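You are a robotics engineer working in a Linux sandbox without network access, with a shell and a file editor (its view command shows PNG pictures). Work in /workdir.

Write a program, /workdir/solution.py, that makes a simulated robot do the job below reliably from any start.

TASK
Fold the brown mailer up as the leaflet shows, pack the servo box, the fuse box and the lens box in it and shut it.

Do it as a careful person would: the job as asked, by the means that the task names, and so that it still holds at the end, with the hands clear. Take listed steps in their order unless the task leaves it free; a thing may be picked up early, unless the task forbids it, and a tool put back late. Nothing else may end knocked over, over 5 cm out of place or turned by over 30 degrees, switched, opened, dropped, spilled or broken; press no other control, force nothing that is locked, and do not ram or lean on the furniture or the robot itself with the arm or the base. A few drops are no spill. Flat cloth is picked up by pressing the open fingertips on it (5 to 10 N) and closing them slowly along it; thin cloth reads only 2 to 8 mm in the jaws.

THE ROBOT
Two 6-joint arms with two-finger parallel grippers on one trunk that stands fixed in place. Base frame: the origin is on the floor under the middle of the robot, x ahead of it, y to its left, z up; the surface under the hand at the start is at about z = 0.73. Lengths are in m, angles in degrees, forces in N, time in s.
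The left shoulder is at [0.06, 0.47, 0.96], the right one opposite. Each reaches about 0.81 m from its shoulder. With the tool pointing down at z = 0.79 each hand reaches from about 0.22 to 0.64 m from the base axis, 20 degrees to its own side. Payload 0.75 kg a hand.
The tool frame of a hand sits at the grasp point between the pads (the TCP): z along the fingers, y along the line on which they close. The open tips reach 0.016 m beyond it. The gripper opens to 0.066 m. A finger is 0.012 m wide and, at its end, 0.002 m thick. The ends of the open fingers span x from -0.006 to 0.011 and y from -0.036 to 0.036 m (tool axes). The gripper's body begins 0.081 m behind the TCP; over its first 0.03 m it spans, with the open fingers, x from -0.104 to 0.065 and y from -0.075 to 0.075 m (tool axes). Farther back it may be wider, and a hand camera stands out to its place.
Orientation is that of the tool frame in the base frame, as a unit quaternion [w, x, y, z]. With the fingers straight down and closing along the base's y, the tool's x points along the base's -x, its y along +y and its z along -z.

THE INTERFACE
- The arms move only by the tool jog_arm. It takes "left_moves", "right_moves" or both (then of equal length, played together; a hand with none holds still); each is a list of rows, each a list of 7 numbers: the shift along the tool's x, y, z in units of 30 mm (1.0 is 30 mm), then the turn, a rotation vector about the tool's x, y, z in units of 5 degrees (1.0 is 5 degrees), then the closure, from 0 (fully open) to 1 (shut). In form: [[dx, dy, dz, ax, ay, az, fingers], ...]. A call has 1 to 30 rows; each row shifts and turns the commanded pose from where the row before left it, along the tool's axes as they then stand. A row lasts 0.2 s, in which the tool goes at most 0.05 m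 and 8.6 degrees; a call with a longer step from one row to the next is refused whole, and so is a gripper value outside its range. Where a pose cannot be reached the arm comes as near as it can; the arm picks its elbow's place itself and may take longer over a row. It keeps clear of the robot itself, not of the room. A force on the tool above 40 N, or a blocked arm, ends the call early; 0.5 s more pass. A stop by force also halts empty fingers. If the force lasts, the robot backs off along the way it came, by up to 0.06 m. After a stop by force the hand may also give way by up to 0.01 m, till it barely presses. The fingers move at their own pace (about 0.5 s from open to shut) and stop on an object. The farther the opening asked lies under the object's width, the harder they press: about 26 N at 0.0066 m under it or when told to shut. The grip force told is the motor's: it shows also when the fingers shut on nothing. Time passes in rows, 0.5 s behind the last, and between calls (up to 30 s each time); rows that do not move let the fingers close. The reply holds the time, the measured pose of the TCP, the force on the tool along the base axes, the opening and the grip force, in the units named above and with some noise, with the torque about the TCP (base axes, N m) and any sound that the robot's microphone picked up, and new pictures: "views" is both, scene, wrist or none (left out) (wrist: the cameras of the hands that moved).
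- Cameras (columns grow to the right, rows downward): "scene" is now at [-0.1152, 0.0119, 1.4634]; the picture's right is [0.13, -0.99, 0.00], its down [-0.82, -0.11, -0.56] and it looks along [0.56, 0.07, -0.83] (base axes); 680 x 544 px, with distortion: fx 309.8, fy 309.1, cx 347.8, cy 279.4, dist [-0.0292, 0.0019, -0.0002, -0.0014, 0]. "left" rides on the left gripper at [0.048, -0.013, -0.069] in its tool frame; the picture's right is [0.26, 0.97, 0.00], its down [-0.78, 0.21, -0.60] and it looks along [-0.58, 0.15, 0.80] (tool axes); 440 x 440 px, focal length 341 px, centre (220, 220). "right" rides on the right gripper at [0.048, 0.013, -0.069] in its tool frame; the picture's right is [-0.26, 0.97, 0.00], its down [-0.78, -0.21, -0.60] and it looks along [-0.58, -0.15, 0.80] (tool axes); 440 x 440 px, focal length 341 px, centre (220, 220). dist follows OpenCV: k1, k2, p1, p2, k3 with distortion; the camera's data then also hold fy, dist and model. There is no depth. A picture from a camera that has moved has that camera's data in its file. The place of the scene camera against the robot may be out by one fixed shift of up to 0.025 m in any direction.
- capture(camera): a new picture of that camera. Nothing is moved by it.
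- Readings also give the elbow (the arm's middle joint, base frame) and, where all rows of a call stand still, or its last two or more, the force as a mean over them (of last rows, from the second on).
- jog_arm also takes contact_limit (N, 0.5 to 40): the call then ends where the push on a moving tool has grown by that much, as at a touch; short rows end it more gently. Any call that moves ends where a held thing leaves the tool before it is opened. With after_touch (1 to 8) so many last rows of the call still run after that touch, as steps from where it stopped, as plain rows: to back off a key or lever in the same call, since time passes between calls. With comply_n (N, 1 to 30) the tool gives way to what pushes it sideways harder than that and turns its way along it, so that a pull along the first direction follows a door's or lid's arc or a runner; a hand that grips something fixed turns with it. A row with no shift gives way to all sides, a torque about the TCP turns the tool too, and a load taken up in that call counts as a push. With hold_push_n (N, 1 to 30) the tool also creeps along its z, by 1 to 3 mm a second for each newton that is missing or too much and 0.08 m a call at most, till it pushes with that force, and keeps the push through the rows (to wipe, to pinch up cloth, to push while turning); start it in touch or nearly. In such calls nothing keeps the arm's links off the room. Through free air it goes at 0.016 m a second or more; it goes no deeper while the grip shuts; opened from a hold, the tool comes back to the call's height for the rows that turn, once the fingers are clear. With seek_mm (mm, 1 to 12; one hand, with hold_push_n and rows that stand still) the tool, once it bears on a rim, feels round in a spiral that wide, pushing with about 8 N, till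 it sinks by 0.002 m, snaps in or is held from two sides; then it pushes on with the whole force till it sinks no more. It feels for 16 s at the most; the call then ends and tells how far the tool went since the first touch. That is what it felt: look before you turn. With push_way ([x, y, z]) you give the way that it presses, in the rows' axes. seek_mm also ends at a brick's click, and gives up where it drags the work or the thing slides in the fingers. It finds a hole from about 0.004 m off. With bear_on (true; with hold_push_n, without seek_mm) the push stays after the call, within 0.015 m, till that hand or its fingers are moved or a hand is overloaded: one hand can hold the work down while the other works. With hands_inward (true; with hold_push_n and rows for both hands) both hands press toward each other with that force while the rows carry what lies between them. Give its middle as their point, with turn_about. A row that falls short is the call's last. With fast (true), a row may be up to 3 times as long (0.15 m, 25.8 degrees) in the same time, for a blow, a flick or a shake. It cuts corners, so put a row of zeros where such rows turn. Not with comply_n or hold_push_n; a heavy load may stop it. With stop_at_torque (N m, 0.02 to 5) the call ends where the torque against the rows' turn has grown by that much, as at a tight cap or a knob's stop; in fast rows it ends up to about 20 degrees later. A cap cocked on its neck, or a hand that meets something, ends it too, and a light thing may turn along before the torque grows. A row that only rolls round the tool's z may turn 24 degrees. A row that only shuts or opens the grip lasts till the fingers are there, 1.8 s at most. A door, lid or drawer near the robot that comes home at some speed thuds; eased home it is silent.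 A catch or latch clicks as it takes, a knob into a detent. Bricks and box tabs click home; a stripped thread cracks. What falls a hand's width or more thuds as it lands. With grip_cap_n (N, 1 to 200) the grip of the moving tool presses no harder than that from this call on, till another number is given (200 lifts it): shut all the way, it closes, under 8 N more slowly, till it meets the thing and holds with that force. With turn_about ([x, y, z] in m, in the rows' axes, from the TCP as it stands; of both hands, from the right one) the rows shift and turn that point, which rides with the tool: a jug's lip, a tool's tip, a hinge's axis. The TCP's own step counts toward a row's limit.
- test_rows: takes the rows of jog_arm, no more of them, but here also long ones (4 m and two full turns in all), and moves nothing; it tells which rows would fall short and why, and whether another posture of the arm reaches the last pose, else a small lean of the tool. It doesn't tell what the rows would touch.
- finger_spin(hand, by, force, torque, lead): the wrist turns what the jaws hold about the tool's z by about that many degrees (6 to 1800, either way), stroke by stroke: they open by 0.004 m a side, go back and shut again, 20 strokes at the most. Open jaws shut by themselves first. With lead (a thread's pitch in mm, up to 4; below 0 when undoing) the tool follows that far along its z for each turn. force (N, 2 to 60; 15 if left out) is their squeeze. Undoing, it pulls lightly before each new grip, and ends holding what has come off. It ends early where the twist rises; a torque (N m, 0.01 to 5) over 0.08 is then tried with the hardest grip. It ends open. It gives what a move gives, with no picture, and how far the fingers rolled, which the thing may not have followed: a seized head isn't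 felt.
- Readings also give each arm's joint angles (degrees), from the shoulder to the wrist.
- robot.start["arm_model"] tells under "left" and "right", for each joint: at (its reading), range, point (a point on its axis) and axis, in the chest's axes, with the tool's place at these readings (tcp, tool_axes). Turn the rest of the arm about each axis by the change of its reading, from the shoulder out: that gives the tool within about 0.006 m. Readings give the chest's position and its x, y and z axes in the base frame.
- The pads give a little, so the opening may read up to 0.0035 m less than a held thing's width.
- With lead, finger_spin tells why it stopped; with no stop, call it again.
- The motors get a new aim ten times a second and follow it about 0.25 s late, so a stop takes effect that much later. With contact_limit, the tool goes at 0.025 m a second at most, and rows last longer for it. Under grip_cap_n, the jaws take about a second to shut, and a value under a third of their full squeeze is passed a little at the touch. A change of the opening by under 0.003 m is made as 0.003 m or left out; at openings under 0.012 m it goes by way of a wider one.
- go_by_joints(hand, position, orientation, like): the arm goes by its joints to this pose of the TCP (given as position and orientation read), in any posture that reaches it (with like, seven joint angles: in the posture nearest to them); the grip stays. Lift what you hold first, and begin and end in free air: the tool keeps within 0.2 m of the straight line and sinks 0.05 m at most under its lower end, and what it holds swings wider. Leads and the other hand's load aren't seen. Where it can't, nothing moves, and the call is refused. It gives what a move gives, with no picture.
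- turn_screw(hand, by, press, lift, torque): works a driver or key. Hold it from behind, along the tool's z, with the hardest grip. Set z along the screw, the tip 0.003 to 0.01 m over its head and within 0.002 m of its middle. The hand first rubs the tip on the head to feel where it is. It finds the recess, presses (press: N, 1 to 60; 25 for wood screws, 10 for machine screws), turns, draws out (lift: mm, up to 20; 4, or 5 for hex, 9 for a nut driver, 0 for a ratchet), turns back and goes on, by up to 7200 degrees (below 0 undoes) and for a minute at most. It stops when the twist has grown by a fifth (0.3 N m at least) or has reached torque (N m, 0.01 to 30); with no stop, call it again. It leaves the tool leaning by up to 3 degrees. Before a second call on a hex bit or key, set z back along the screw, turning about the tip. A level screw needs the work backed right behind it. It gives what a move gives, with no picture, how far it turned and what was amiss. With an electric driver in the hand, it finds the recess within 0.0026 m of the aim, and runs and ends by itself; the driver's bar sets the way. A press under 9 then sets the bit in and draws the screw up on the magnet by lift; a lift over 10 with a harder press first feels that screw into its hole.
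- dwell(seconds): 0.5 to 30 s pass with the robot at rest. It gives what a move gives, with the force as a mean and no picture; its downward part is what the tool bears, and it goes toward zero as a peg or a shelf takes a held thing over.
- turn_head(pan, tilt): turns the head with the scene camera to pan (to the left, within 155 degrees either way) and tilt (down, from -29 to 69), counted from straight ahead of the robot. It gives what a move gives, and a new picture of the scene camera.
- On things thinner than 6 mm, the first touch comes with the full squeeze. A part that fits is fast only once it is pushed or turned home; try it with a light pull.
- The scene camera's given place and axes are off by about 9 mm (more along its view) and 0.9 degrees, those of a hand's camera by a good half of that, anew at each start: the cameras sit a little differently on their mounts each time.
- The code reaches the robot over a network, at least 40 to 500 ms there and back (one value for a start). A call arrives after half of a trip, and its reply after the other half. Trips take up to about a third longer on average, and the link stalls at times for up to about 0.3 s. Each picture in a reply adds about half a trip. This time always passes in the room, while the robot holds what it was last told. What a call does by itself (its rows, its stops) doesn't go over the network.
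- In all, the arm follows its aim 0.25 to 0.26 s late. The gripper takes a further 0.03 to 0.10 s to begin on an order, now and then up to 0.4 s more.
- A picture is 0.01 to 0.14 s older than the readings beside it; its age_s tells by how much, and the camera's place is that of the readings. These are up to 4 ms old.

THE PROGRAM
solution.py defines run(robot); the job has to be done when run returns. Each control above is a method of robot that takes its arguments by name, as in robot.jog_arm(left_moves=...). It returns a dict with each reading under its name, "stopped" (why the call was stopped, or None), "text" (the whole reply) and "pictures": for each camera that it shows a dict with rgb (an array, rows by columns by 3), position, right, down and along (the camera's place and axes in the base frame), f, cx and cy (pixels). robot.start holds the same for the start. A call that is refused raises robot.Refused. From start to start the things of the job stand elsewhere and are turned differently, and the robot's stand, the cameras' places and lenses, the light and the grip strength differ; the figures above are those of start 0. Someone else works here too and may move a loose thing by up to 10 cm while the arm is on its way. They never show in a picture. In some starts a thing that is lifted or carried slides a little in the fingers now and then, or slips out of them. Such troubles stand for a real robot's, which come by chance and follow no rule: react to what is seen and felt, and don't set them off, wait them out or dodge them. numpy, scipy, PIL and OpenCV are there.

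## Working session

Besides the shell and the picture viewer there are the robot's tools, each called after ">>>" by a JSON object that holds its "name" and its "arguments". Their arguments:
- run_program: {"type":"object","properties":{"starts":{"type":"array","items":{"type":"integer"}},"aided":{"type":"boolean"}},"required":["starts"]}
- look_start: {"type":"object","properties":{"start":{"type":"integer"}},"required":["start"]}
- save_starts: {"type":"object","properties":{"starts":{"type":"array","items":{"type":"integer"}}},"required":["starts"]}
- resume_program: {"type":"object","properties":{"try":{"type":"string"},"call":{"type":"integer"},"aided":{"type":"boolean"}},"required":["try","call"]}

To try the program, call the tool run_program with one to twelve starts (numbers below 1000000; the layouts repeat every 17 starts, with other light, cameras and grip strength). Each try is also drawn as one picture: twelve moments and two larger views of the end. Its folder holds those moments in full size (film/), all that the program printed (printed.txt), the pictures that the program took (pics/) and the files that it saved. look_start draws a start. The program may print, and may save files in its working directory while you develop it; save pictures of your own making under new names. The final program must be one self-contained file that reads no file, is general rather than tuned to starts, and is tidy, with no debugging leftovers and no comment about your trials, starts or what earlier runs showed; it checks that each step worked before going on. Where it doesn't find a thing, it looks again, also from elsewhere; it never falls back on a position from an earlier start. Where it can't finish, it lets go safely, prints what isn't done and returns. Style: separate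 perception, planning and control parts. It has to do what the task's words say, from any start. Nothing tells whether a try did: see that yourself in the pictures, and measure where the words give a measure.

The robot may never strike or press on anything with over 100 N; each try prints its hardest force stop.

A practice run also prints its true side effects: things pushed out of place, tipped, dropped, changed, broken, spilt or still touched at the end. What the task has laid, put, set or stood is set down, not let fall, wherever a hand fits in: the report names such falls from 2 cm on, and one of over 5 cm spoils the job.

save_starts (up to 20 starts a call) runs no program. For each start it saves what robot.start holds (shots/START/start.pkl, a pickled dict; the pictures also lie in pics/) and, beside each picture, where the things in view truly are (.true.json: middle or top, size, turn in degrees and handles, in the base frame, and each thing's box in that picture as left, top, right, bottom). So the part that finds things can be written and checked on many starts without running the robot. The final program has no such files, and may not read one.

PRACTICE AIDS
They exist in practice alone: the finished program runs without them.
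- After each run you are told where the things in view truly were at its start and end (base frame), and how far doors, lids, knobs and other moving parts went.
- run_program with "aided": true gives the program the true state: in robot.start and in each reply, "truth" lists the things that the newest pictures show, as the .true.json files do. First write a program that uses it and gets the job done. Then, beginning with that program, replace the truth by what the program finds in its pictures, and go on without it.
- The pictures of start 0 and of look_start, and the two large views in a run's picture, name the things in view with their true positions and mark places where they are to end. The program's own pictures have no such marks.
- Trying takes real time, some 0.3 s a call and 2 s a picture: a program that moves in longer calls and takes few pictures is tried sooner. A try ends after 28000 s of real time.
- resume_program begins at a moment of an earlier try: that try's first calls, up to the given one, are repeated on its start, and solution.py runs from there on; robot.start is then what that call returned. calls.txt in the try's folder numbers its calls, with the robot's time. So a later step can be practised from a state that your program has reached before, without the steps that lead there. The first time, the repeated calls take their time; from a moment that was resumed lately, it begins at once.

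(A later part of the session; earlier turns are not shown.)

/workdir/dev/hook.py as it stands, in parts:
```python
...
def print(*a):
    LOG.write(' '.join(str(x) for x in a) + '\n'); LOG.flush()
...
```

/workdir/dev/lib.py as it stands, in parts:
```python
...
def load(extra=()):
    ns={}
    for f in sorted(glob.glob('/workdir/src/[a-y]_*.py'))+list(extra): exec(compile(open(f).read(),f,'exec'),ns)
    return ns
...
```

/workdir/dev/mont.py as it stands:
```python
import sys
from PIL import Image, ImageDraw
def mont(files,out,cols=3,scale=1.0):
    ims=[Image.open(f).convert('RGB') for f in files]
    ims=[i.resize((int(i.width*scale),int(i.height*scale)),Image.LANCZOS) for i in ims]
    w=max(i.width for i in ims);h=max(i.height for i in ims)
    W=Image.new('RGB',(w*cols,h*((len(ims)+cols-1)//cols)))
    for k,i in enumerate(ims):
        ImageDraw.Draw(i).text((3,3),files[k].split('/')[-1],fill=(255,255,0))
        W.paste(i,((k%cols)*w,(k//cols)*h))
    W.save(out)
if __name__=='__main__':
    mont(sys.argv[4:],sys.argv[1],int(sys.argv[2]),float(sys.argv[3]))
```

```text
truly, at the start (base frame, m): brown mailer middle [0.323, 0.058, 0.731], turned -111.0 degrees; servo box middle [0.375, -0.202, 0.739], turned 12.0 degrees; brown mailer inside top [0.326, 0.056, 0.733], turned -111.0 degrees; fuse box middle [0.525, 0.35, 0.739], turned 27.0 degrees; lens box middle [0.577, 0.161, 0.739], turned -147.0 degrees; measuring glass middle [0.405, 0.43, 0.763], turned -70.0 degrees; brown mailer right back ear middle [0.36, -0.08, 0.731], turned to 0.0 degrees (shut 90.0, open 0.0); brown mailer left inner wall middle [0.39, 0.233, 0.731], turned to 0.0 degrees (shut 90.0, open 0.0); brown mailer right outer wall middle [0.279, -0.057, 0.731], turned to -0.0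 degrees (shut 90.0, open 0.0); brown mailer right wall top middle [0.267, -0.088, 0.731], turned to 0.0 degrees (shut 90.0, open 0.0); brown mailer left wall top middle [0.378, 0.203, 0.731], turned to 0.0 degrees (shut 90.0, open 0.0); brown mailer right inner wall middle [0.255, -0.118, 0.731], turned to 0.0 degrees (shut 90.0, open 0.0); brown mailer right lid wing middle [0.445, -0.101, 0.731], turned to 0.0 degrees (shut 90.0, open 0.0); brown mailer back wall middle [0.403, 0.027, 0.731], turned to -0.0 degrees (shut 90.0, open 0.0); brown mailer left outer wall middle [0.367, 0.172, 0.731], turned to -0.0 degrees (shut 90.0, open 0.0); brown mailer left front ear middle [0.285, 0.195, 0.731], turned to -0.0 degrees (shut 90.0, open 0.0)
truly, at the end (base frame, m): brown mailer middle [0.369, 0.011, 0.731], turned -92.0 degrees; hopper cover middle [0.3, 0.495, 0.742], turned -90.0 degrees; measuring glass middle [0.405, 0.43, 0.763], turned -70.0 degrees; clamp knob middle [0.28, 0.615, 0.741], turned -90.0 degrees; swing arm middle [0.359, 0.612, 0.741], turned -96.0 degrees; glass cradle middle [0.51, 0.435, 0.742], turned -90.0 degrees; brown mailer left wall top middle [0.371, 0.101, 0.791], turned to 84.4 degrees (shut 90.0, open 0.0); brown mailer left outer wall middle [0.372, 0.104, 0.761], turned to 89.6 degrees (shut 90.0, open 0.0); brown mailer right wall top middle [0.366, -0.079, 0.79], turned to 93.1 degrees (shut 90.0, open 0.0); brown mailer left inner wall middle [0.371, 0.097, 0.762], turned to 94.8 degrees (shut 90.0, open 0.0); stand base middle [0.49, 0.605, 0.741], turned -90.0 degrees; brown mailer left lid wing middle [0.372, 0.088, 0.767], turned to 102.8 degrees (shut 90.0, open 0.0); brown mailer left back ear middle [0.403, 0.1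, 0.759], turned to 89.5 degrees (shut 90.0, open 0.0); brown mailer right outer wall middle [0.366, -0.083, 0.761], turned to 89.5 degrees (shut 90.0, open 0.0); brown mailer right inner wall middle [0.366, -0.076, 0.761], turned to 86.2 degrees (shut 90.0, open 0.0); brown mailer lid middle [0.369, 0.011, 0.788], turned to 91.5 degrees (shut 90.0, open 0.0)
truly, parts that move: brown mailer right back ear turns from 90 (shut) to 0 (open) degrees: 0 at the start, -5.1 to 151.8 on the way, 89.5 at the end; brown mailer left inner wall turns from 90 (shut) to 0 (open) degrees: 0 at the start, 0 to 109.7 on the way, 94.8 at the end; brown mailer right outer wall turns from 90 (shut) to 0 (open) degrees: -0 at the start, -2.4 to 90.7 on the way, 89.5 at the end; brown mailer right wall top turns from 90 (shut) to 0 (open) degrees: 0 at the start, -1.4 to 98.1 on the way, 93.1 at the end; brown mailer left wall top turns from 90 (shut) to 0 (open) degrees: 0 at the start, -3.2 to 98 on the way, 84.4 at the end; brown mailer right inner wall turns from 90 (shut) to 0 (open) degrees: 0 at the start, 0 to 110.3 on the way, 86.2 at the end; brown mailer right lid wing turns from 90 (shut) to 0 (open) degrees: 0 at the start, 0 to 172 on the way, 102.8 at the end; brown mailer back wall turns from 90 (shut) to 0 (open) degrees: -0 at the start, -0.1 to 138.1 on the way, 90.9 at the end
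The mailer is folded, packed and shut.
```

```bash
cd /workdir; cat /tmp/mont.py; python3 /tmp/mont.py 108; ls runs/108_start309 | head -20
```

```text
import sys,glob,os,re
from PIL import Image,ImageDraw
runs=sorted(glob.glob(f'/workdir/runs/{sys.argv[1]}_start*'))
W=320
a=Image.new('RGB',(4*W,((len(runs)+3)//4)*W)); b=Image.new('RGB',(4*W,((len(runs)+3)//4)*240))
for i,r in enumerate(runs):
    ps=sorted((int(os.path.basename(p).split('_')[0]),os.path.basename(p).split('_')[1][:-4],p) for p in glob.glob(r+'/pics/*.png'))
    scene={n for n,c,p in ps if c=='scene'}
    lone=[p for n,c,p in ps if c!='scene' and n-1 not in scene and n-2 not in scene]
    im=Image.open(lone[-1]).convert('RGB').resize((W,W)); ImageDraw.Draw(im).text((4,4),os.path.basename(r),fill='yellow'); a.paste(im,(i%4*W,i//4*W))
    f=sorted(glob.glob(r+'/film/*.png'))[-1]; im=Image.open(f).convert('RGB'); w,h=im.size
    im=im.crop((int(w*.25),int(h*.3),int(w*.75),int(h*.3)+int(w*.375))).resize((W,240)); ImageDraw.Draw(im).text((4,4),os.path.basename(r),fill='red'); b.paste(im,(i%4*W,i//4*240))
a.save('/tmp/packed.png'); b.save('/tmp/ends.png')
calls.txt
film
film.png
pics
printed.txt
solution.py
```

View /tmp/packed.png

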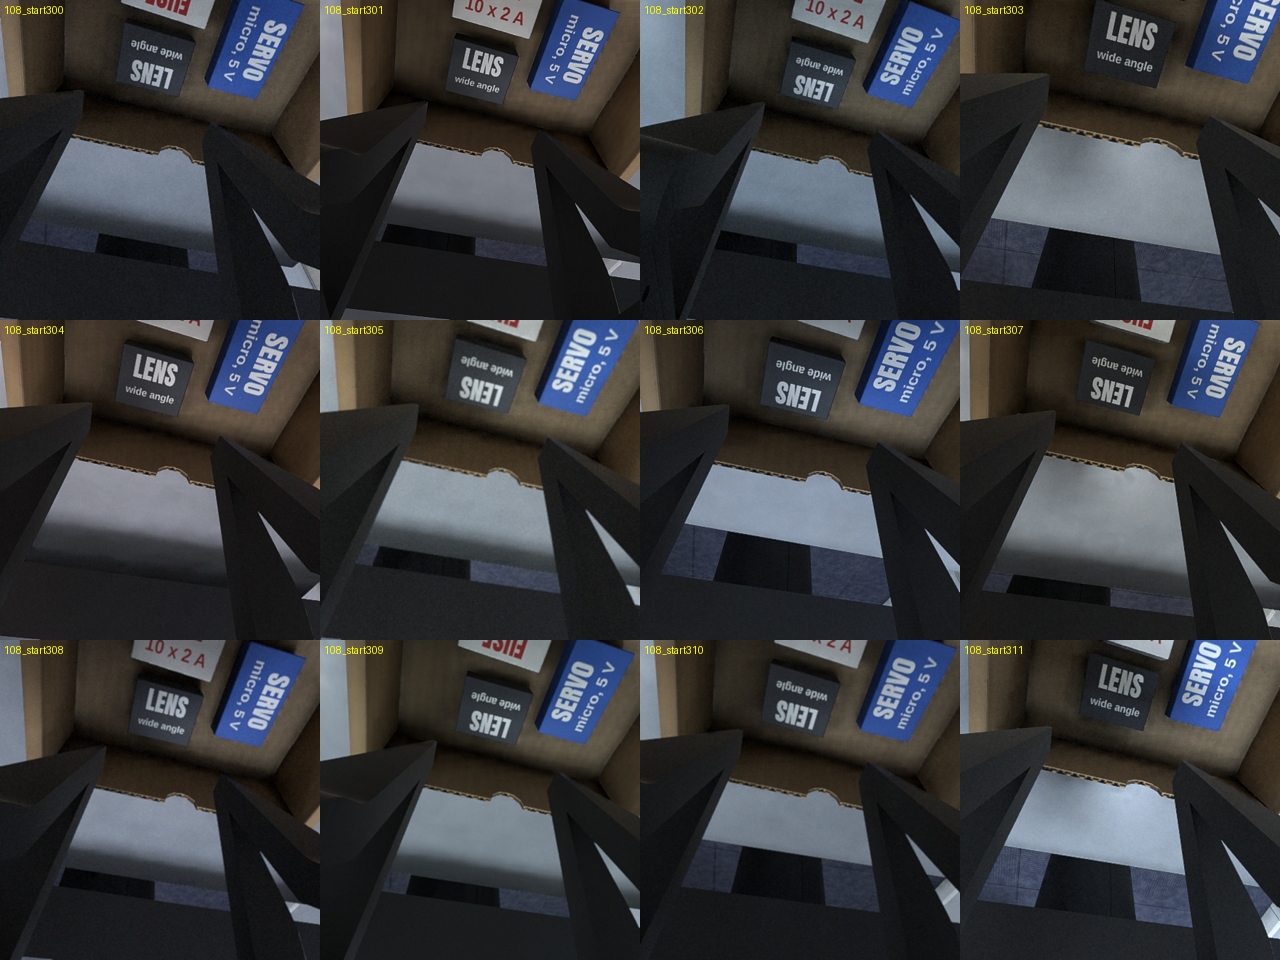

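View /tmp/ends.png

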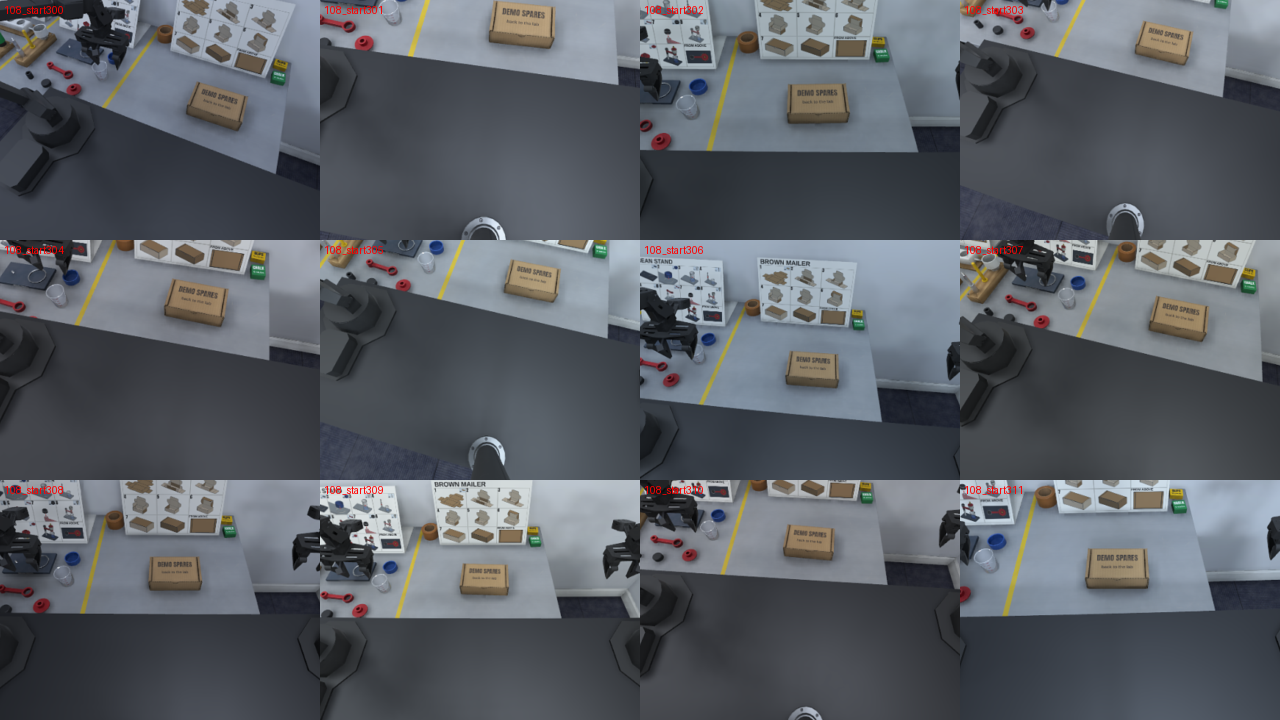

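```bash
cd /workdir; cat dev/series.py; cat dev/lg.py; sed -n 1,200p dev/hook.py
```

```text
import sys,pickle,glob
d=sorted(glob.glob('/workdir/runs/'+sys.argv[1]+'*'))[0]; log=pickle.load(open(d+'/log.pkl','rb'))
for name in sys.argv[2:]:
    out=[];last=None
    for e in log:
        if name in e['seen']:
            a=e['truth'][name]['now']
            if last is None or abs(a-last)>0.6: out.append(f"#{e['n']}@{e['reply']['time']:.0f}:{a:.1f}"); last=a
    print(name,' '.join(out))
import sys; sys.path.insert(0,'/workdir/dev')
from lib import *
import glob
def logs(run): return pickle.load(open(sorted(glob.glob(f'/workdir/runs/{run}*'))[0]+'/log.pkl','rb'))
def belief_at(e):
    b=Belief(); b.x=e['x'].copy(); return b
def measured(e,h): 
    b=belief_at(e); return b.arm(h,read_joints(e['reply'],h))[:2]

import pickle, base64, zlib, sys, time as _time, traceback
np.set_printoptions(precision=1, suppress=True, linewidth=200)
LOG = open('log.txt', 'w')
_print = print
def print(*a):
    LOG.write(' '.join(str(x) for x in a) + '\n'); LOG.flush()
def fmt(v, n=0): return ','.join(f'{x:.{n}f}' for x in v)
TRUE_NAME = {'front': 'front wall', 'back': 'back wall', 'lid': 'lid', 'tuck': 'tuck flap'}
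for _s in SIDE:
    TRUE_NAME.update({_s + ' front ear': _s + ' front ear', _s + ' back ear': _s + ' back ear', _s + ' wing': _s + ' lid wing',
                      _s + ' outer': _s + ' outer wall', _s + ' top': _s + ' wall top', _s + ' inner': _s + ' inner wall'})
def short(n): return ''.join(w[0] for w in n.split())
class Dev:
    calls = 0; truth = {}; seen = set(); derived = set(); log = []; step = 0; job = None
def absorb(r):
    Dev.seen = set(); Dev.derived = set()
    for t in r.get('truth', []):
        n = t['name'].replace('brown mailer ', ''); Dev.truth[n] = t; Dev.seen.add(n)
    m = Dev.truth.get('brown mailer')
    for w, sign in (('front', -1), ('back', 1)):
        ears = [Dev.truth[f'{s} {w} ear'] for s in SIDE if f'{s} {w} ear' in Dev.seen]
        if m and ears and w + ' wall' not in Dev.seen and Dev.truth.get(w + ' wall', {}).get('now', 0) > 30:
            a = np.mean([vec(*e['axis']) * np.sign(e['axis'][2]) for e in ears], 0); u = rot(Z, m['yaw'] + 90) @ X
            Dev.truth[w + ' wall'] = dict(Dev.truth[w + ' wall'], now=round(float(np.degrees(np.arctan2(a[2], sign * a @ u))), 1)); Dev.derived.add(w + ' wall')
def true_folds(seen=False): return {n: Dev.truth[t]['now'] for n, t in TRUE_NAME.items() if t in Dev.truth and (not seen or t in Dev.seen | Dev.derived)}
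def true_text():
    m = Dev.truth.get('brown mailer')
    if not m: return ''
    return f"M{fmt(1000*vec(*m['centre'][:2]))},{wrap(m['yaw']+90, 360):.0f}" + (f",t{m['tilt']:.0f} " if m['tilt'] > 0.9 else ' ') + ' '.join(f"{short(n)}={a:.0f}" for n, a in true_folds(True).items() if abs(a) > 1.9)
SKIP = {'call', 'play', 'follow', 'move', 'go', 'view', 'act', '<lambda>', 'ensure', 'reach_fold', '<listcomp>', 'run', '<module>', 'logged_look', 'checked_ensure', 'logged_move', 'shift', 'command_by_joints', 'main', 'logged_sight'}
def tag():
    names, f = [], sys._getframe(1)
    while f:
        if f.f_code.co_filename == tag.__code__.co_filename and f.f_code.co_name not in SKIP: names.append(f.f_code.co_name)
        f = f.f_back
    return '/'.join(names[::-1][1:][-3:])
_call = Rig.call
def call(self, name, **kw):
    r = _call(self, name, **kw); Dev.calls += 1; absorb(r)
    hands = [h for h in SIDE if h + '_moves' in kw]
    Dev.log.append(dict(n=Dev.calls, name=name, reply={k: (v if k != 'pictures' else {c: {a: b for a, b in p.items() if a != 'rgb'} for c, p in v.items()}) for k, v in r.items() if k not in ('truth',)}, truth=dict(Dev.truth), seen=set(Dev.seen), x=self.belief.x.copy(), cov=self.belief.cov.copy() if name == 'capture' else None,
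                        arms={h: (self.arms[h].joints.copy(), self.arms[h].slack.copy(), self.arms[h].push.copy()) for h in hands}, tag=tag()))
    extra = [l[:110] for l in r['text'].split('\n') if not l.startswith(('time', 'left_', 'right_', 'chest', 'head pan', 'left joints allow', 'right joints allow')) and 'stops so far' not in l]
    if name == 'capture': Dev.pictures.append((kw['camera'], true_folds(True))); return r
    out = f"#{Dev.calls} {tag()}"
    for h in hands:
        out += f" {h[0]}:{fmt(1000*self.belief.axes.T@(self.tip(h)-self.belief.origin))} e{fmt(1000*self.lag(h))} F{fmt(r[h+'_contact_force'])} w{1000*self.opening(h):.1f}/{r[h+'_finger_force']:.0f}"
    print(out, '|', true_text(), *(['!!'] + extra if extra and name == 'jog_arm' else []))
    return r
Rig.call = call
Dev.pictures = []
def true_pose(b):
    m = Dev.truth['brown mailer']; src = [vec(0, 0)]; dst = [vec(*m['centre'][:2])]
    piv = {'front': (-56.5, 0), 'back': (56.5, 0), 'left outer': (0, 93), 'right outer': (0, -93)}
    for n, p in piv.items():
        if TRUE_NAME[n] in Dev.seen: src.append(vec(*p) * MM); dst.append(vec(*Dev.truth[TRUE_NAME[n]]['pivot'][:2]))
    src, dst = np.array(src), np.array(dst); a, c = src - src.mean(0), dst - dst.mean(0); y0 = np.radians(m['yaw'] + 90)
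    yaw = np.arctan2((a[:, 0] * c[:, 1] - a[:, 1] * c[:, 0]).sum() + 0.004 * np.sin(y0), (a * c).sum() + 0.004 * np.cos(y0))
    return vec(*(dst.mean(0) - turn(Z, yaw)[:2, :2] @ src.mean(0)), yaw)
_look = Skills.look
def logged_look(self, *hands, **kw):
    Dev.pictures = []; t = _time.process_time(); o = _look(self, *hands, **kw); b = self.belief
    seen = {}
    for _, folds in Dev.pictures: seen.update(folds)
    text = ''
    if 'brown mailer' in Dev.truth:
        d = b.x[POSE] - true_pose(b); text = f"dP{fmt(1000*d[:2],1)},{np.degrees(wrap(d[2])):.1f} "
    for n in HINGES:
        true = seen.get(n); s = np.degrees(b.spread(FOLD[n]))
        if n in b.settled and (true is None or abs(b.fold(n) - true) < 12): continue
        if true is not None and abs(b.fold(n) - true) > 2.5:
            text += f"{short(n)}={b.fold(n):.0f}~{s:.0f}({true:.0f})! "
            if abs(b.fold(n) - true) > max(5, 3 * s):
                text += 'FALSE '
                if CHEAT: b.expect(n, true, 2)
        elif s > 3: text += f"{short(n)}={b.fold(n):.0f}~{s:.0f} "
    print(f"#{Dev.calls} LOOK {tag()} {','.join(hands)} {_time.process_time()-t:.1f}s {text}" + (f"unseen {set(('scene',)+hands)-o.seen} " if len(o.seen) <= len(hands) else '') + (f"missed {[short(m) for m in o.missed]}" if o.missed else ''))
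    return o
Skills.look = logged_look
_sight = Boxes.sight_box
def logged_sight(self, hand, name, near):
    ok = _sight(self, hand, name, near); t = next((t for n, t in Dev.truth.items() if n.startswith(name)), None); text = ''
    if ok: box = self.boxes[name]; text = f"{fmt(1000*box.place[:2])},{box.yaw:.0f}"
    if t: text += f" true {fmt(1000*vec(*t['centre']))},{t['yaw']:.0f}" + (f" tilt {t['tilt']:.0f}" if t.get('tilt', 0) > 1 else '')
    print(f"#{Dev.calls} SIGHT {tag()} {hand} {name} {ok} {text}")
    return ok
Boxes.sight_box = logged_sight
def checkpoint(job, name):
    rig = job.rig
    arms = {h: dict(a.__dict__, goal=tuple(a.goal), command=tuple(a.command)) for h, a in rig.arms.items()}
    views = {c: dict(v.__dict__, rgb=v.rgb.shape, smooth=None) for c, v in job.last_views.items()}
    extra = {k: v for k, v in job.__dict__.items() if k not in ('rig', 'belief', 'bay', 'boxes', 'last_views')}
    pickle.dump(dict(time=rig.reply['time'], calls=Dev.calls, step=Dev.step, truth=Dev.truth, belief=rig.belief.__dict__, arms=arms, clicks=rig.clicks, views=views, extra=extra,
                     bay=job.bay and tuple(job.bay), boxes={n: tuple(b) for n, b in job.boxes.items()}), open(f'state_{Dev.calls}.pkl', 'wb'))
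    print(f"== {Dev.calls} t={rig.reply['time']:.0f} {name}", true_text())
class Abort(Exception): pass
Dev.tries = {}; Dev.first = 0; BUDGET = 1100; RETRIES = 2
_ensure = Skills.ensure
def checked_ensure(self, aim, done, act, *a, **kw):
    def main():
        Dev.tries[aim] = Dev.tries.get(aim, 0) + 1
        checkpoint(self, aim)
        if Dev.calls - Dev.first > BUDGET or (Dev.tries[aim] > RETRIES and not aim.startswith(('move', 'tow', 'fold the back part', 'pack'))): raise Abort(aim)
        act()
    return _ensure(self, aim, done, main, *a, **kw)
Skills.ensure = checked_ensure
def begin(robot):
    job = Job(robot); rig = job.rig
    if STATES and robot.start['time'] > 1:
        s = pickle.loads(zlib.decompress(base64.b64decode(STATES[min(STATES, key=lambda t: abs(t - robot.start['time']))])))
        Dev.calls, Dev.truth, Dev.step, rig.clicks = s['calls'], s['truth'], s['step'], s['clicks']; rig.belief.__dict__.update(s['belief']); job.__dict__.update(s['extra'])
        for h, a in s['arms'].items(): rig.arms[h].__dict__.update(a, goal=Pose(*a['goal']), command=Pose(*a['command']))
        job.bay = s['bay'] and Bay(*s['bay']); job.boxes = {n: Box(*b) for n, b in s['boxes'].items()}
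        for c, v in s['views'].items():
            job.last_views[c] = View.__new__(View); job.last_views[c].__dict__.update(v, rgb=np.zeros(v['rgb'], np.uint8))
    absorb(robot.start); Dev.first = Dev.calls
    return job
def run(robot):
    job = Dev.job = begin(robot); steps = job.steps(); result = 'DONE'
    try:
        for Dev.step in range(Dev.step, min(UPTO, len(steps))):
            checkpoint(job, 'STEP ' + steps[Dev.step][0]); steps[Dev.step][1]()
        Dev.step += 1; checkpoint(job, 'END')
        if UPTO >= len(steps): job.let_go()
    except (Failure, Abort) as failure:
        result = f'STOPPED in {steps[min(Dev.step, len(steps) - 1)][0]}: {failure}'
    except Exception:
        print(traceback.format_exc()); result = 'CRASH'
    print('RESULT', result, f"t={job.rig.reply['time']:.0f} cpu={_time.process_time():.0f}", true_text()); _print(result)
    pickle.dump(Dev.log, open('log.pkl', 'wb'))
_move = Rig.move
def logged_move(self, paths, *a, **kw):
    if self.belief.spread(POSE)[0] < 0.02 and NEAR:
        fr = self.belief.frames(); up = [n for n in PANELS if fr[n][0][2, 2] < 0.95]; low = {}
        fine = subdivide({h: [self.goal(h)] + list(p) for h, p in paths.items()}, 0.02, 10)
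        for h, path in fine.items():
            o = OTHER[h]; tree = cKDTree(body_cloud(fine[o][-1] if o in fine else self.goal(o)))
            for p in path:
                B = body_cloud(p); g = {short(n): panel_gap(fr, n, B) for n in up}
                g['table'] = B[:, 2].min() - TABLE; g['hand'] = tree.query(B[::3], distance_upper_bound=0.03)[0].min()
                g['plate'] = np.hypot(np.maximum(B[:, 0] - 0.18, 0), np.maximum(B[:, 2] - 0.83, 0)).min()
                for k, v in g.items(): low[h[0] + ':' + k] = min(low.get(h[0] + ':' + k, 1), v)
        bad = [f'{k}={1000*v:.0f}' for k, v in low.items() if v < 0.004]
        if bad: print('   near', *bad)
    return _move(self, paths, *a, **kw)
Rig.move = logged_move
NEAR = True
CHEAT = False
```

```bash
cd /workdir; grep -n "stopped\|force" runs/108_start309/calls.txt | head; sed -n 1,5p runs/108_start309/calls.txt; ls runs/108_start303/pics | tail -50 | tr '\n' ' '
```

```text
1 1.7 s go_by_joints
2 4.1 s go_by_joints
3 4.3 s capture
4 10.5 s jog_arm
5 10.7 s capture
705_right.json 705_right.png 717_scene.json 717_scene.png 718_right.json 718_right.png 720_scene.json 720_scene.png 721_right.json 721_right.png 734_scene.json 734_scene.png 735_left.json 735_left.png 747_scene.json 747_scene.png 748_left.json 748_left.png 752_scene.json 752_scene.png 753_left.json 753_left.png 759_scene.json 759_scene.png 760_right.json 760_right.png 767_scene.json 767_scene.png 768_left.json 768_left.png 781_scene.json 781_scene.png 782_left.json 782_left.png 784_scene.json 784_scene.png 785_left.json 785_left.png 788_scene.json 788_scene.png 789_left.json 789_left.png 811_scene.json 811_scene.png 812_left.json 812_left.png 814_scene.json 814_scene.png 815_left.json 815_left.png 
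```

```bash
cd /workdir; ls runs | tail -45 | tr '\n' ' '; echo; for r in runs/105_start* runs/106* runs/107*; do n=$(basename $r); echo "== $n"; python3 - <<X
import pickle
log=pickle.load(open('$r/log.pkl','rb'))
for name in ('left wall top','right wall top'):
    out=[];last=None
    for e in log:
        if name in e['seen']:
            a=e['truth'][name]['now']
            if a>70 and (last is None or abs(a-last)>1.0): out.append(f"#{e['n']}[{e['tag'].split('/')[-2:][0][:12]}]:{a:.1f}"); last=a
    print(' ',name,' '.join(out))
X
done
```

```text
103_start118 103_start119 103_start120 103_start121 103_start122 103_start123 103_start124 104_start125 104_start126 104_start127 104_start128 104_start129 104_start206 104_start211 104_start213 104_start214 104_start216 104_start217 104_start220 105_start113 105_start121 105_start129 105_start213 105_start48 105_start49 105_start50 105_start51 105_start52 105_start53 105_start54 105_start55 106_start52 107_start52 108_start300 108_start301 108_start302 108_start303 108_start304 108_start305 108_start306 108_start307 108_start308 108_start309 108_start310 108_start311 
== 105_start113
  left wall top #497[roll_wall]:91.4 #499[roll_wall]:98.1 #503[fold_wall]:94.6 #504[fold_wall]:74.6 #508[fold_wall]:76.6 #509[fold_wall]:81.1 #510[fold_wall]:83.4 #517[lock_wall]:86.5 #518[lock_wall]:89.3 #586[fold_wall]:90.5 #609[let_go]:89.4
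  right wall top #578[roll_wall]:71.5 #579[roll_wall]:78.6 #580[roll_wall]:86.5 #581[roll_wall]:91.6 #583[roll_wall]:98.0 #585[fold_wall]:94.3 #589[pinch_wall]:70.3 #590[fold_wall]:74.8 #591[fold_wall]:81.2 #592[fold_wall]:83.7 #599[lock_wall]:86.2 #600[lock_wall]:89.5
== 105_start121
  left wall top #616[roll_wall]:84.1 #617[roll_wall]:90.8 #618[roll_wall]:95.5 #619[roll_wall]:98.2 #623[fold_wall]:91.5 #625[fold_wall]:70.1 #628[fold_wall]:72.2 #629[fold_wall]:81.8 #630[fold_wall]:83.6 #735[bend_wing]:84.7 #786[bear_on]:94.7 #836[travel]:93.3
  right wall top #519[roll_wall]:72.2 #520[roll_wall]:84.7 #521[roll_wall]:97.4 #525[fold_wall]:92.6 #526[fold_wall]:70.8 #530[fold_wall]:74.7 #531[fold_wall]:80.6 #532[fold_wall]:81.8 #560[clamp]:82.9 #625[fold_wall]:84.0
== 105_start129
  left wall top #584[roll_wall]:87.7 #586[roll_wall]:92.4 #587[roll_wall]:98.0 #590[fold_wall]:95.5 #593[pinch_wall]:70.2 #595[fold_wall]:80.9 #604[lock_wall]:87.0 #605[lock_wall]:90.4
  right wall top #501[roll_wall]:75.2 #502[roll_wall]:87.5 #503[roll_wall]:90.1 #504[roll_wall]:94.2 #505[roll_wall]:97.9 #508[fold_wall]:92.5 #509[fold_wall]:71.2 #513[fold_wall]:80.2 #522[lock_wall]:85.0 #523[lock_wall]:86.7 #596[fold_wall]:87.9
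== 105_start213
  left wall top #473[roll_wall]:70.7 #474[roll_wall]:87.6 #475[roll_wall]:94.1 #476[roll_wall]:97.7 #480[fold_wall]:96.2 #481[fold_wall]:74.3 #486[fold_wall]:80.6 #487[fold_wall]:81.7 #494[lock_wall]:83.5 #495[lock_wall]:85.8 #527[lift_wall]:86.9 #570[fold_wall]:88.0
  right wall top #557[roll_wall]:72.5 #558[roll_wall]:79.5 #559[roll_wall]:81.1 #560[roll_wall]:84.5 #561[roll_wall]:95.9 #562[roll_wall]:98.0 #563[fold_wall]:93.7 #564[fold_wall]:72.6 #568[fold_wall]:78.4 #569[fold_wall]:81.3 #570[fold_wall]:82.6 #577[lock_wall]:88.2 #578[lock_wall]:89.5 #721[bear_on]:94.5
== 105_start48
  left wall top #501[roll_wall]:70.5 #502[roll_wall]:76.0 #503[roll_wall]:78.1 #504[roll_wall]:82.3 #505[roll_wall]:94.1 #506[roll_wall]:97.6 #507[fold_wall]:89.5 #508[fold_wall]:70.4 #512[fold_wall]:73.2 #513[fold_wall]:80.4 #521[lock_wall]:85.0 #522[lock_wall]:86.1
  right wall top #599[roll_wall]:82.5 #600[roll_wall]:88.4 #601[roll_wall]:90.4 #602[roll_wall]:98.0 #606[fold_wall]:91.6 #607[fold_wall]:70.1 #611[fold_wall]:74.1 #612[fold_wall]:80.9 #613[fold_wall]:83.1 #619[lock_wall]:85.1 #620[lock_wall]:87.0 #621[lock_wall]:89.9 #765[bear_on]:94.7
== 105_start49
  left wall top #479[roll_wall]:80.5 #482[roll_wall]:84.1 #483[roll_wall]:97.6 #485[fold_wall]:91.9 #486[fold_wall]:70.4 #490[fold_wall]:73.0 #491[fold_wall]:80.3 #499[lock_wall]:81.4 #500[lock_wall]:83.8 #560[lift_wall]:84.9 #611[fold_wall]:86.1
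  right wall top #588[roll_wall]:85.3 #589[roll_wall]:87.0 #590[roll_wall]:96.4 #591[roll_wall]:98.0 #594[fold_wall]:96.6 #599[fold_wall]:80.4 #600[fold_wall]:81.7 #608[lock_wall]:86.6 #749[bear_on]:95.0
== 105_start50
  left wall top #539[roll_wall]:72.2 #540[roll_wall]:81.9 #541[roll_wall]:88.1 #542[roll_wall]:97.9 #546[fold_wall]:96.3 #547[fold_wall]:70.2 #551[fold_wall]:73.9 #552[fold_wall]:80.9 #553[fold_wall]:82.6 #560[lock_wall]:84.2 #561[lock_wall]:86.4 #708[bear_on]:93.6 #709[approach]:94.7
  right wall top #457[roll_wall]:71.6 #458[roll_wall]:81.9 #459[roll_wall]:89.0 #460[roll_wall]:98.1 #464[fold_wall]:92.2 #465[fold_wall]:70.7 #468[pinch_wall]:72.5 #469[fold_wall]:80.2 #471[fold_wall]:81.4 #478[lock_wall]:85.7 #479[lock_wall]:87.6 #515[lift_wall]:88.7
== 105_start51
  left wall top #491[roll_wall]:78.0 #492[roll_wall]:83.7 #494[roll_wall]:95.1 #495[roll_wall]:97.6 #496[fold_wall]:94.5 #498[fold_wall]:78.4 #501[fold_wall]:80.2 #503[fold_wall]:83.1 #542[lift_wall]:84.2
  right wall top #572[roll_wall]:73.5 #573[roll_wall]:84.8 #574[roll_wall]:90.8 #577[roll_wall]:98.0 #579[fold_wall]:95.7 #580[fold_wall]:74.2 #581[fold_wall]:72.5 #584[fold_wall]:74.8 #585[fold_wall]:82.4 #586[fold_wall]:84.8 #739[bear_on]:95.0 #740[hold_wall]:93.7 #747[bear_on]:94.8
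== 105_start52
  left wall top #571[roll_wall]:74.2 #572[roll_wall]:78.1 #573[roll_wall]:87.9 #575[roll_wall]:97.2 #577[fold_wall]:96.0 #581[pinch_wall]:70.1 #582[fold_wall]:77.7 #583[fold_wall]:81.2 #584[fold_wall]:84.0 #591[lock_wall]:91.1 #592[lock_wall]:94.3 #684[visit_vantag]:93.2 #751[bear_on]:94.7
  right wall top #483[roll_wall]:83.2 #484[roll_wall]:93.3 #485[roll_wall]:97.8 #489[fold_wall]:92.7 #494[fold_wall]:76.3 #495[fold_wall]:80.8 #496[fold_wall]:82.2 #503[lock_wall]:87.8 #504[lock_wall]:88.9 #578[fold_wall]:90.0 #601[let_go]:88.9
== 105_start53
  left wall top #632[roll_wall]:72.1 #633[roll_wall]:89.6 #634[roll_wall]:91.6 #635[roll_wall]:98.0 #639[fold_wall]:94.6 #640[fold_wall]:84.1 #641[fold_wall]:70.7 #643[pinch_wall]:74.7 #644[fold_wall]:80.2 #646[fold_wall]:82.2 #653[lock_wall]:89.2 #654[lock_wall]:90.6 #827[bear_on]:94.7
  right wall top #550[roll_wall]:79.2 #551[roll_wall]:84.7 #552[roll_wall]:85.9 #554[roll_wall]:97.7 #556[fold_wall]:95.7 #557[fold_wall]:85.0 #558[fold_wall]:71.0 #560[pinch_wall]:73.3 #561[fold_wall]:80.3 #570[lock_wall]:86.1 #571[lock_wall]:89.4
== 105_start54
  left wall top #493[roll_wall]:77.9 #494[roll_wall]:82.6 #495[roll_wall]:88.6 #496[roll_wall]:89.8 #497[roll_wall]:97.8 #499[fold_wall]:90.8 #502[pinch_wall]:70.2 #504[fold_wall]:74.2 #505[fold_wall]:80.6 #506[fold_wall]:82.4
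  right wall top #574[roll_wall]:81.8 #575[roll_wall]:90.0 #576[roll_wall]:91.3 #577[roll_wall]:98.4 #581[fold_wall]:92.4 #582[fold_wall]:71.4 #586[fold_wall]:75.9 #587[fold_wall]:81.1 #588[fold_wall]:83.0 #595[lock_wall]:85.8 #596[lock_wall]:88.7 #743[bear_on]:94.9
== 105_start55
  left wall top #464[roll_wall]:80.3 #466[roll_wall]:86.2 #467[roll_wall]:91.9 #468[roll_wall]:97.9 #470[fold_wall]:93.2 #471[fold_wall]:70.4 #475[fold_wall]:72.9 #476[fold_wall]:80.5 #477[fold_wall]:82.6 #484[lock_wall]:86.1 #485[lock_wall]:88.7 #517[lift_wall]:89.8 #737[approach]:88.7
  right wall top #545[roll_wall]:71.7 #546[roll_wall]:85.4 #547[roll_wall]:94.7 #548[roll_wall]:98.0 #552[fold_wall]:94.2 #556[pinch_wall]:70.1 #557[fold_wall]:80.2 #559[fold_wall]:82.7 #566[lock_wall]:87.5 #567[lock_wall]:90.5 #708[bear_on]:94.8
== 106_start52
  left wall top #744[approach]:93.0
  right wall top #745[approach]:88.8
== 107_start52
  left wall top #746[approach]:93.0
  right wall top #744[travel]:88.8
```

```bash
cd /workdir; cat src/k_control.py
```

```text
# ----------------------------------------------------------------------------
# Control
# ----------------------------------------------------------------------------

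SAG_PER_METRE = np.radians([0, 2.65, 1.3, 5.5, 5.5, 0])
UNLOADED_PLAY = np.radians([0.3, 0.22, 0.29, 0.22, 0.13, 0.34])
JOINT_STIFFNESS = vec(55, 265, 227, 37, 37, 10)
JOINT_ENDS = np.radians([(-174.5, -103.5, 2.5, -174.5, -104.5, -174.5), (174.5, 69.5, 177.5, 174.5, 125.5, 174.5)])


def sag_at(hand, joints):
    """How far the hand's weight turns each joint."""
    tool, axes, pivots, directions = chain(hand, joints)
    return SAG_PER_METRE * (directions * np.cross(tool - 0.12 * axes[:, 2] - pivots, -Z)).sum(1)


def blend(a, b, share):
    swing = from_rotvec(share * to_rotvec(a.axes.T @ b.axes))
    return Pose(a.position + share * (b.position - a.position), a.axes @ swing, b.grip)


def steps_between(a, b, step, step_angle):
    angle = np.degrees(np.linalg.norm(to_rotvec(a.axes.T @ b.axes)))
    return max(1, int(np.ceil(max(np.linalg.norm(b.position - a.position) / step, angle / step_angle) - 1e-6)))


def subdivide(paths, step, step_angle):
    """The paths of one or two hands, cut together into short steps; their first poses are left out."""
    length = max(len(path) for path in paths.values())
    paths = {hand: path + path[-1:] * (length - len(path)) for hand, path in paths.items()}
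    fine = {hand: [] for hand in paths}
    for k in range(1, length):
        count = max(steps_between(path[k - 1], path[k], step, step_angle) for path in paths.values())
        for hand, path in paths.items():
            fine[hand] += [blend(path[k - 1], path[k], (i + 1) / count) for i in range(count)]
    return fine


def jog_row(a, b):
    shift = a.axes.T @ (b.position - a.position) / 0.03
    swing = np.degrees(to_rotvec(a.axes.T @ b.axes)) / 5
    return [float(value) for value in (*shift, *swing, b.grip)]


class Arm:
    """What an arm was last told: the true pose wanted, and the command that makes up for its errors.

    `push` is the force that the hand is to exert at `pusher`, a point in the tool's frame.
    """

    def __init__(self, hand, goal, command, joints):
        self.hand, self.goal, self.command, self.joints = hand, goal, command, joints
        self.slack, self.push, self.pusher = np.zeros(6), np.zeros(3), TIP
        self.carrying = False

    def command_for(self, pose, belief):
        zeros, foot = belief.x[ZEROS[self.hand]], belief.x[FOOT[self.hand]]
        true = inverse_kinematics(self.hand, pose.position - foot, pose.axes, self.joints + zeros)
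        if true is None:
            raise NoWay(f"the {self.hand} arm cannot reach {np.round(pose.position, 3)}")
        tool, axes, pivots, directions = chain(self.hand, true)
        torques = (directions * np.cross(tool + axes @ self.pusher - pivots, self.push)).sum(1)
        joints, sag = true - zeros + torques / JOINT_STIFFNESS, sag_at(self.hand, true)
        play = UNLOADED_PLAY + 0.42 * np.abs(sag)
        self.slack = np.clip(self.slack + 6 * (joints - self.joints), -play, play)
        self.joints, self.goal = joints, pose
        wanted = joints + self.slack - sag
        allowed = np.clip(wanted, *JOINT_ENDS)
        if np.abs(wanted - allowed).max() > np.radians(4):
            raise NoWay(f"a joint of the {self.hand} arm is at its end")
        return Pose(*chain(self.hand, allowed)[:2], pose.grip)


class Rig:
    """Moves the hands in true coordinates, with the calibration held in the belief."""

    def __init__(self, robot):
        self.robot, self.reply, self.belief, self.arms = robot, robot.start, Belief(), {}
        self.clicks, self.last_moved = 0, "left"
        for hand in SIDE:
            self.resync(hand, self.resting_command(hand, 0.0))

    def call(self, name, **arguments):
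        try:
            reply = getattr(self.robot, name)(**arguments)
        except self.robot.Refused as refusal:
            raise Failure(f"{name} was refused ({refusal})") from refusal
        self.clicks += str(reply.get("heard")).count("click")
        self.reply = {**self.reply, "pictures": {}, "heard": None, **reply}
        return self.reply

    def resting_command(self, hand, grip):
        """The command that keeps an arm where it is; a stop leaves both arms with theirs."""
        joints = read_joints(self.reply, hand)
        return Pose(*chain(hand, joints - 0.8 * sag_at(hand, joints))[:2], grip)

    def resync(self, hand, command):
        """Takes the arm to be where it is wanted, under a given command."""
        self.arms[hand] = Arm(hand, self.pose(hand, command.grip), command, read_joints(self.reply, hand))

    def pose(self, hand, grip=None):
        tool = self.belief.arm(hand, read_joints(self.reply, hand))[:2]
        return Pose(*tool, self.arms[hand].goal.grip if grip is None else grip)

    def goal(self, hand):
        return self.arms[hand].goal

    def opening(self, hand):
        return self.reply[hand + "_gripper_width"]

    def grips(self, hand):
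        return self.goal(hand).grip == 1 and self.opening(hand) > MM

    def tip(self, hand, finger=0):
        position, axes, _ = self.pose(hand)
        return position + axes @ (TIP + Y * finger * self.opening(hand) / 2)

    def torque(self, hand):
        return vec(*self.reply[hand + "_wrist_torque"])

    def lag(self, hand):
        return self.pose(hand).position - self.goal(hand).position

    def jump(self, hand, pose):
        """Goes by the joints to a pose in free air; the wrist is then unwound and the command is known exactly."""
        x, y, z, w = map(float, Rotation.from_matrix(pose.axes).as_quat())
        self.call("go_by_joints", hand=hand, position=pose.position.tolist(), orientation=[w, x, y, z],
                  like=joint_readings(hand, upright_joints(hand, pose.position, pose.axes)))
        self.resync(hand, pose._replace(grip=self.goal(hand).grip))

    def move(self, paths, step=0.03, step_angle=6.5, hold=0, **options):
        """Moves one or both hands along straight lines through poses."""
        wanted = subdivide({h: [self.goal(h)] + list(path) for h, path in paths.items()}, step, step_angle)
        arms = {h: copy.copy(self.arms[h]) for h in paths}
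        commands = {h: [arms[h].command_for(pose, self.belief) for pose in path] for h, path in wanted.items()}
        self.arms.update(arms)
        self.follow({h: path + path[-1:] * hold for h, path in commands.items()}, options)

    def follow(self, commands, options):
        while any(commands.values()):
            commands = subdivide({h: [self.arms[h].command] + path for h, path in commands.items()}, 0.048, 8.4)
            played = self.play({h: path[:30] for h, path in commands.items()}, options)
            commands = {h: path[played:] for h, path in commands.items()}

    def play(self, commands, options):
        """Sends one call's worth of commands and tells how many of them were carried out."""
        rows = {h + "_moves": [jog_row(a, b) for a, b in zip([self.arms[h].command] + path, path)]
                for h, path in commands.items()}
        reply = self.call("jog_arm", **rows, **options)
        row = re.search(r"stopped in row (\d+)", reply["text"])
        played = int(row.group(1)) if row else max(len(path) for path in commands.values())
        for hand, path in commands.items():
            self.arms[hand].command, self.last_moved = path[played - 1], hand
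        stop = reply["stopped"] or ("out of reach" if "out of reach" in reply["text"] else "")
        if "left the tool" in stop and not any(self.arms[hand].carrying for hand in commands):
            self.take_up_again()
        elif stop:
            for hand in SIDE:
                self.resync(hand, self.resting_command(hand, self.arms[hand].command.grip))
            raise Failure(f"a move was cut short ({stop})")
        return played

    def take_up_again(self):
        """Restores the commands after a harmless stop."""
        commands = {hand: [arm.command] for hand, arm in self.arms.items()}
        for hand, arm in self.arms.items():
            arm.command = self.resting_command(hand, arm.command.grip)
        self.follow(commands, {})

    def go(self, hand, *poses, **options):
        self.move({hand: poses}, **options)

    def shift(self, hand, by, **options):
        self.go(hand, shifted(self.goal(hand), by), **options)

    def grip(self, hand, grip, hold=2, **options):
        self.go(hand, self.goal(hand)._replace(grip=grip), hold=hold, **options)

    def land(self, hand, pose, step=0.004, **options):
        """Goes slowly to a nearby pose, making up for how far the hand now is beside its goal."""
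        self.go(hand, shifted(pose, -self.lag(hand) * (1, 1, 0)), step=step, **options)

    def back_out(self, hand, distance, **options):
        self.shift(hand, -distance * self.goal(hand).axes[:, 2], **options)

    def exert(self, hand, force, finger=0, at=TIP):
        """Sets the force that a point of a finger is to exert in the moves that follow."""
        self.arms[hand].push = np.zeros(3) + force
        self.arms[hand].pusher = at + Y * finger * self.opening(hand) / 2

    def press(self, hand, force, finger=0, aside=0):
        """Makes a hand push down with a force, and sideways with another, where it stands; 0 lets go."""
        start = self.arms[hand].push
        for share in (0.4, 1.0) if force else (1.0,):
            self.exert(hand, start + share * (aside - Z * force - start), finger)
            self.go(hand, self.goal(hand))

    def pressing(self, hand):
        return self.arms[hand].push.any()

    def wait(self, seconds):
        for waited in range(0, seconds, 30):
            self.call("dwell", seconds=min(30, seconds - waited))

    def view(self, camera):
        return View(camera, self.call("capture", camera=camera))
```

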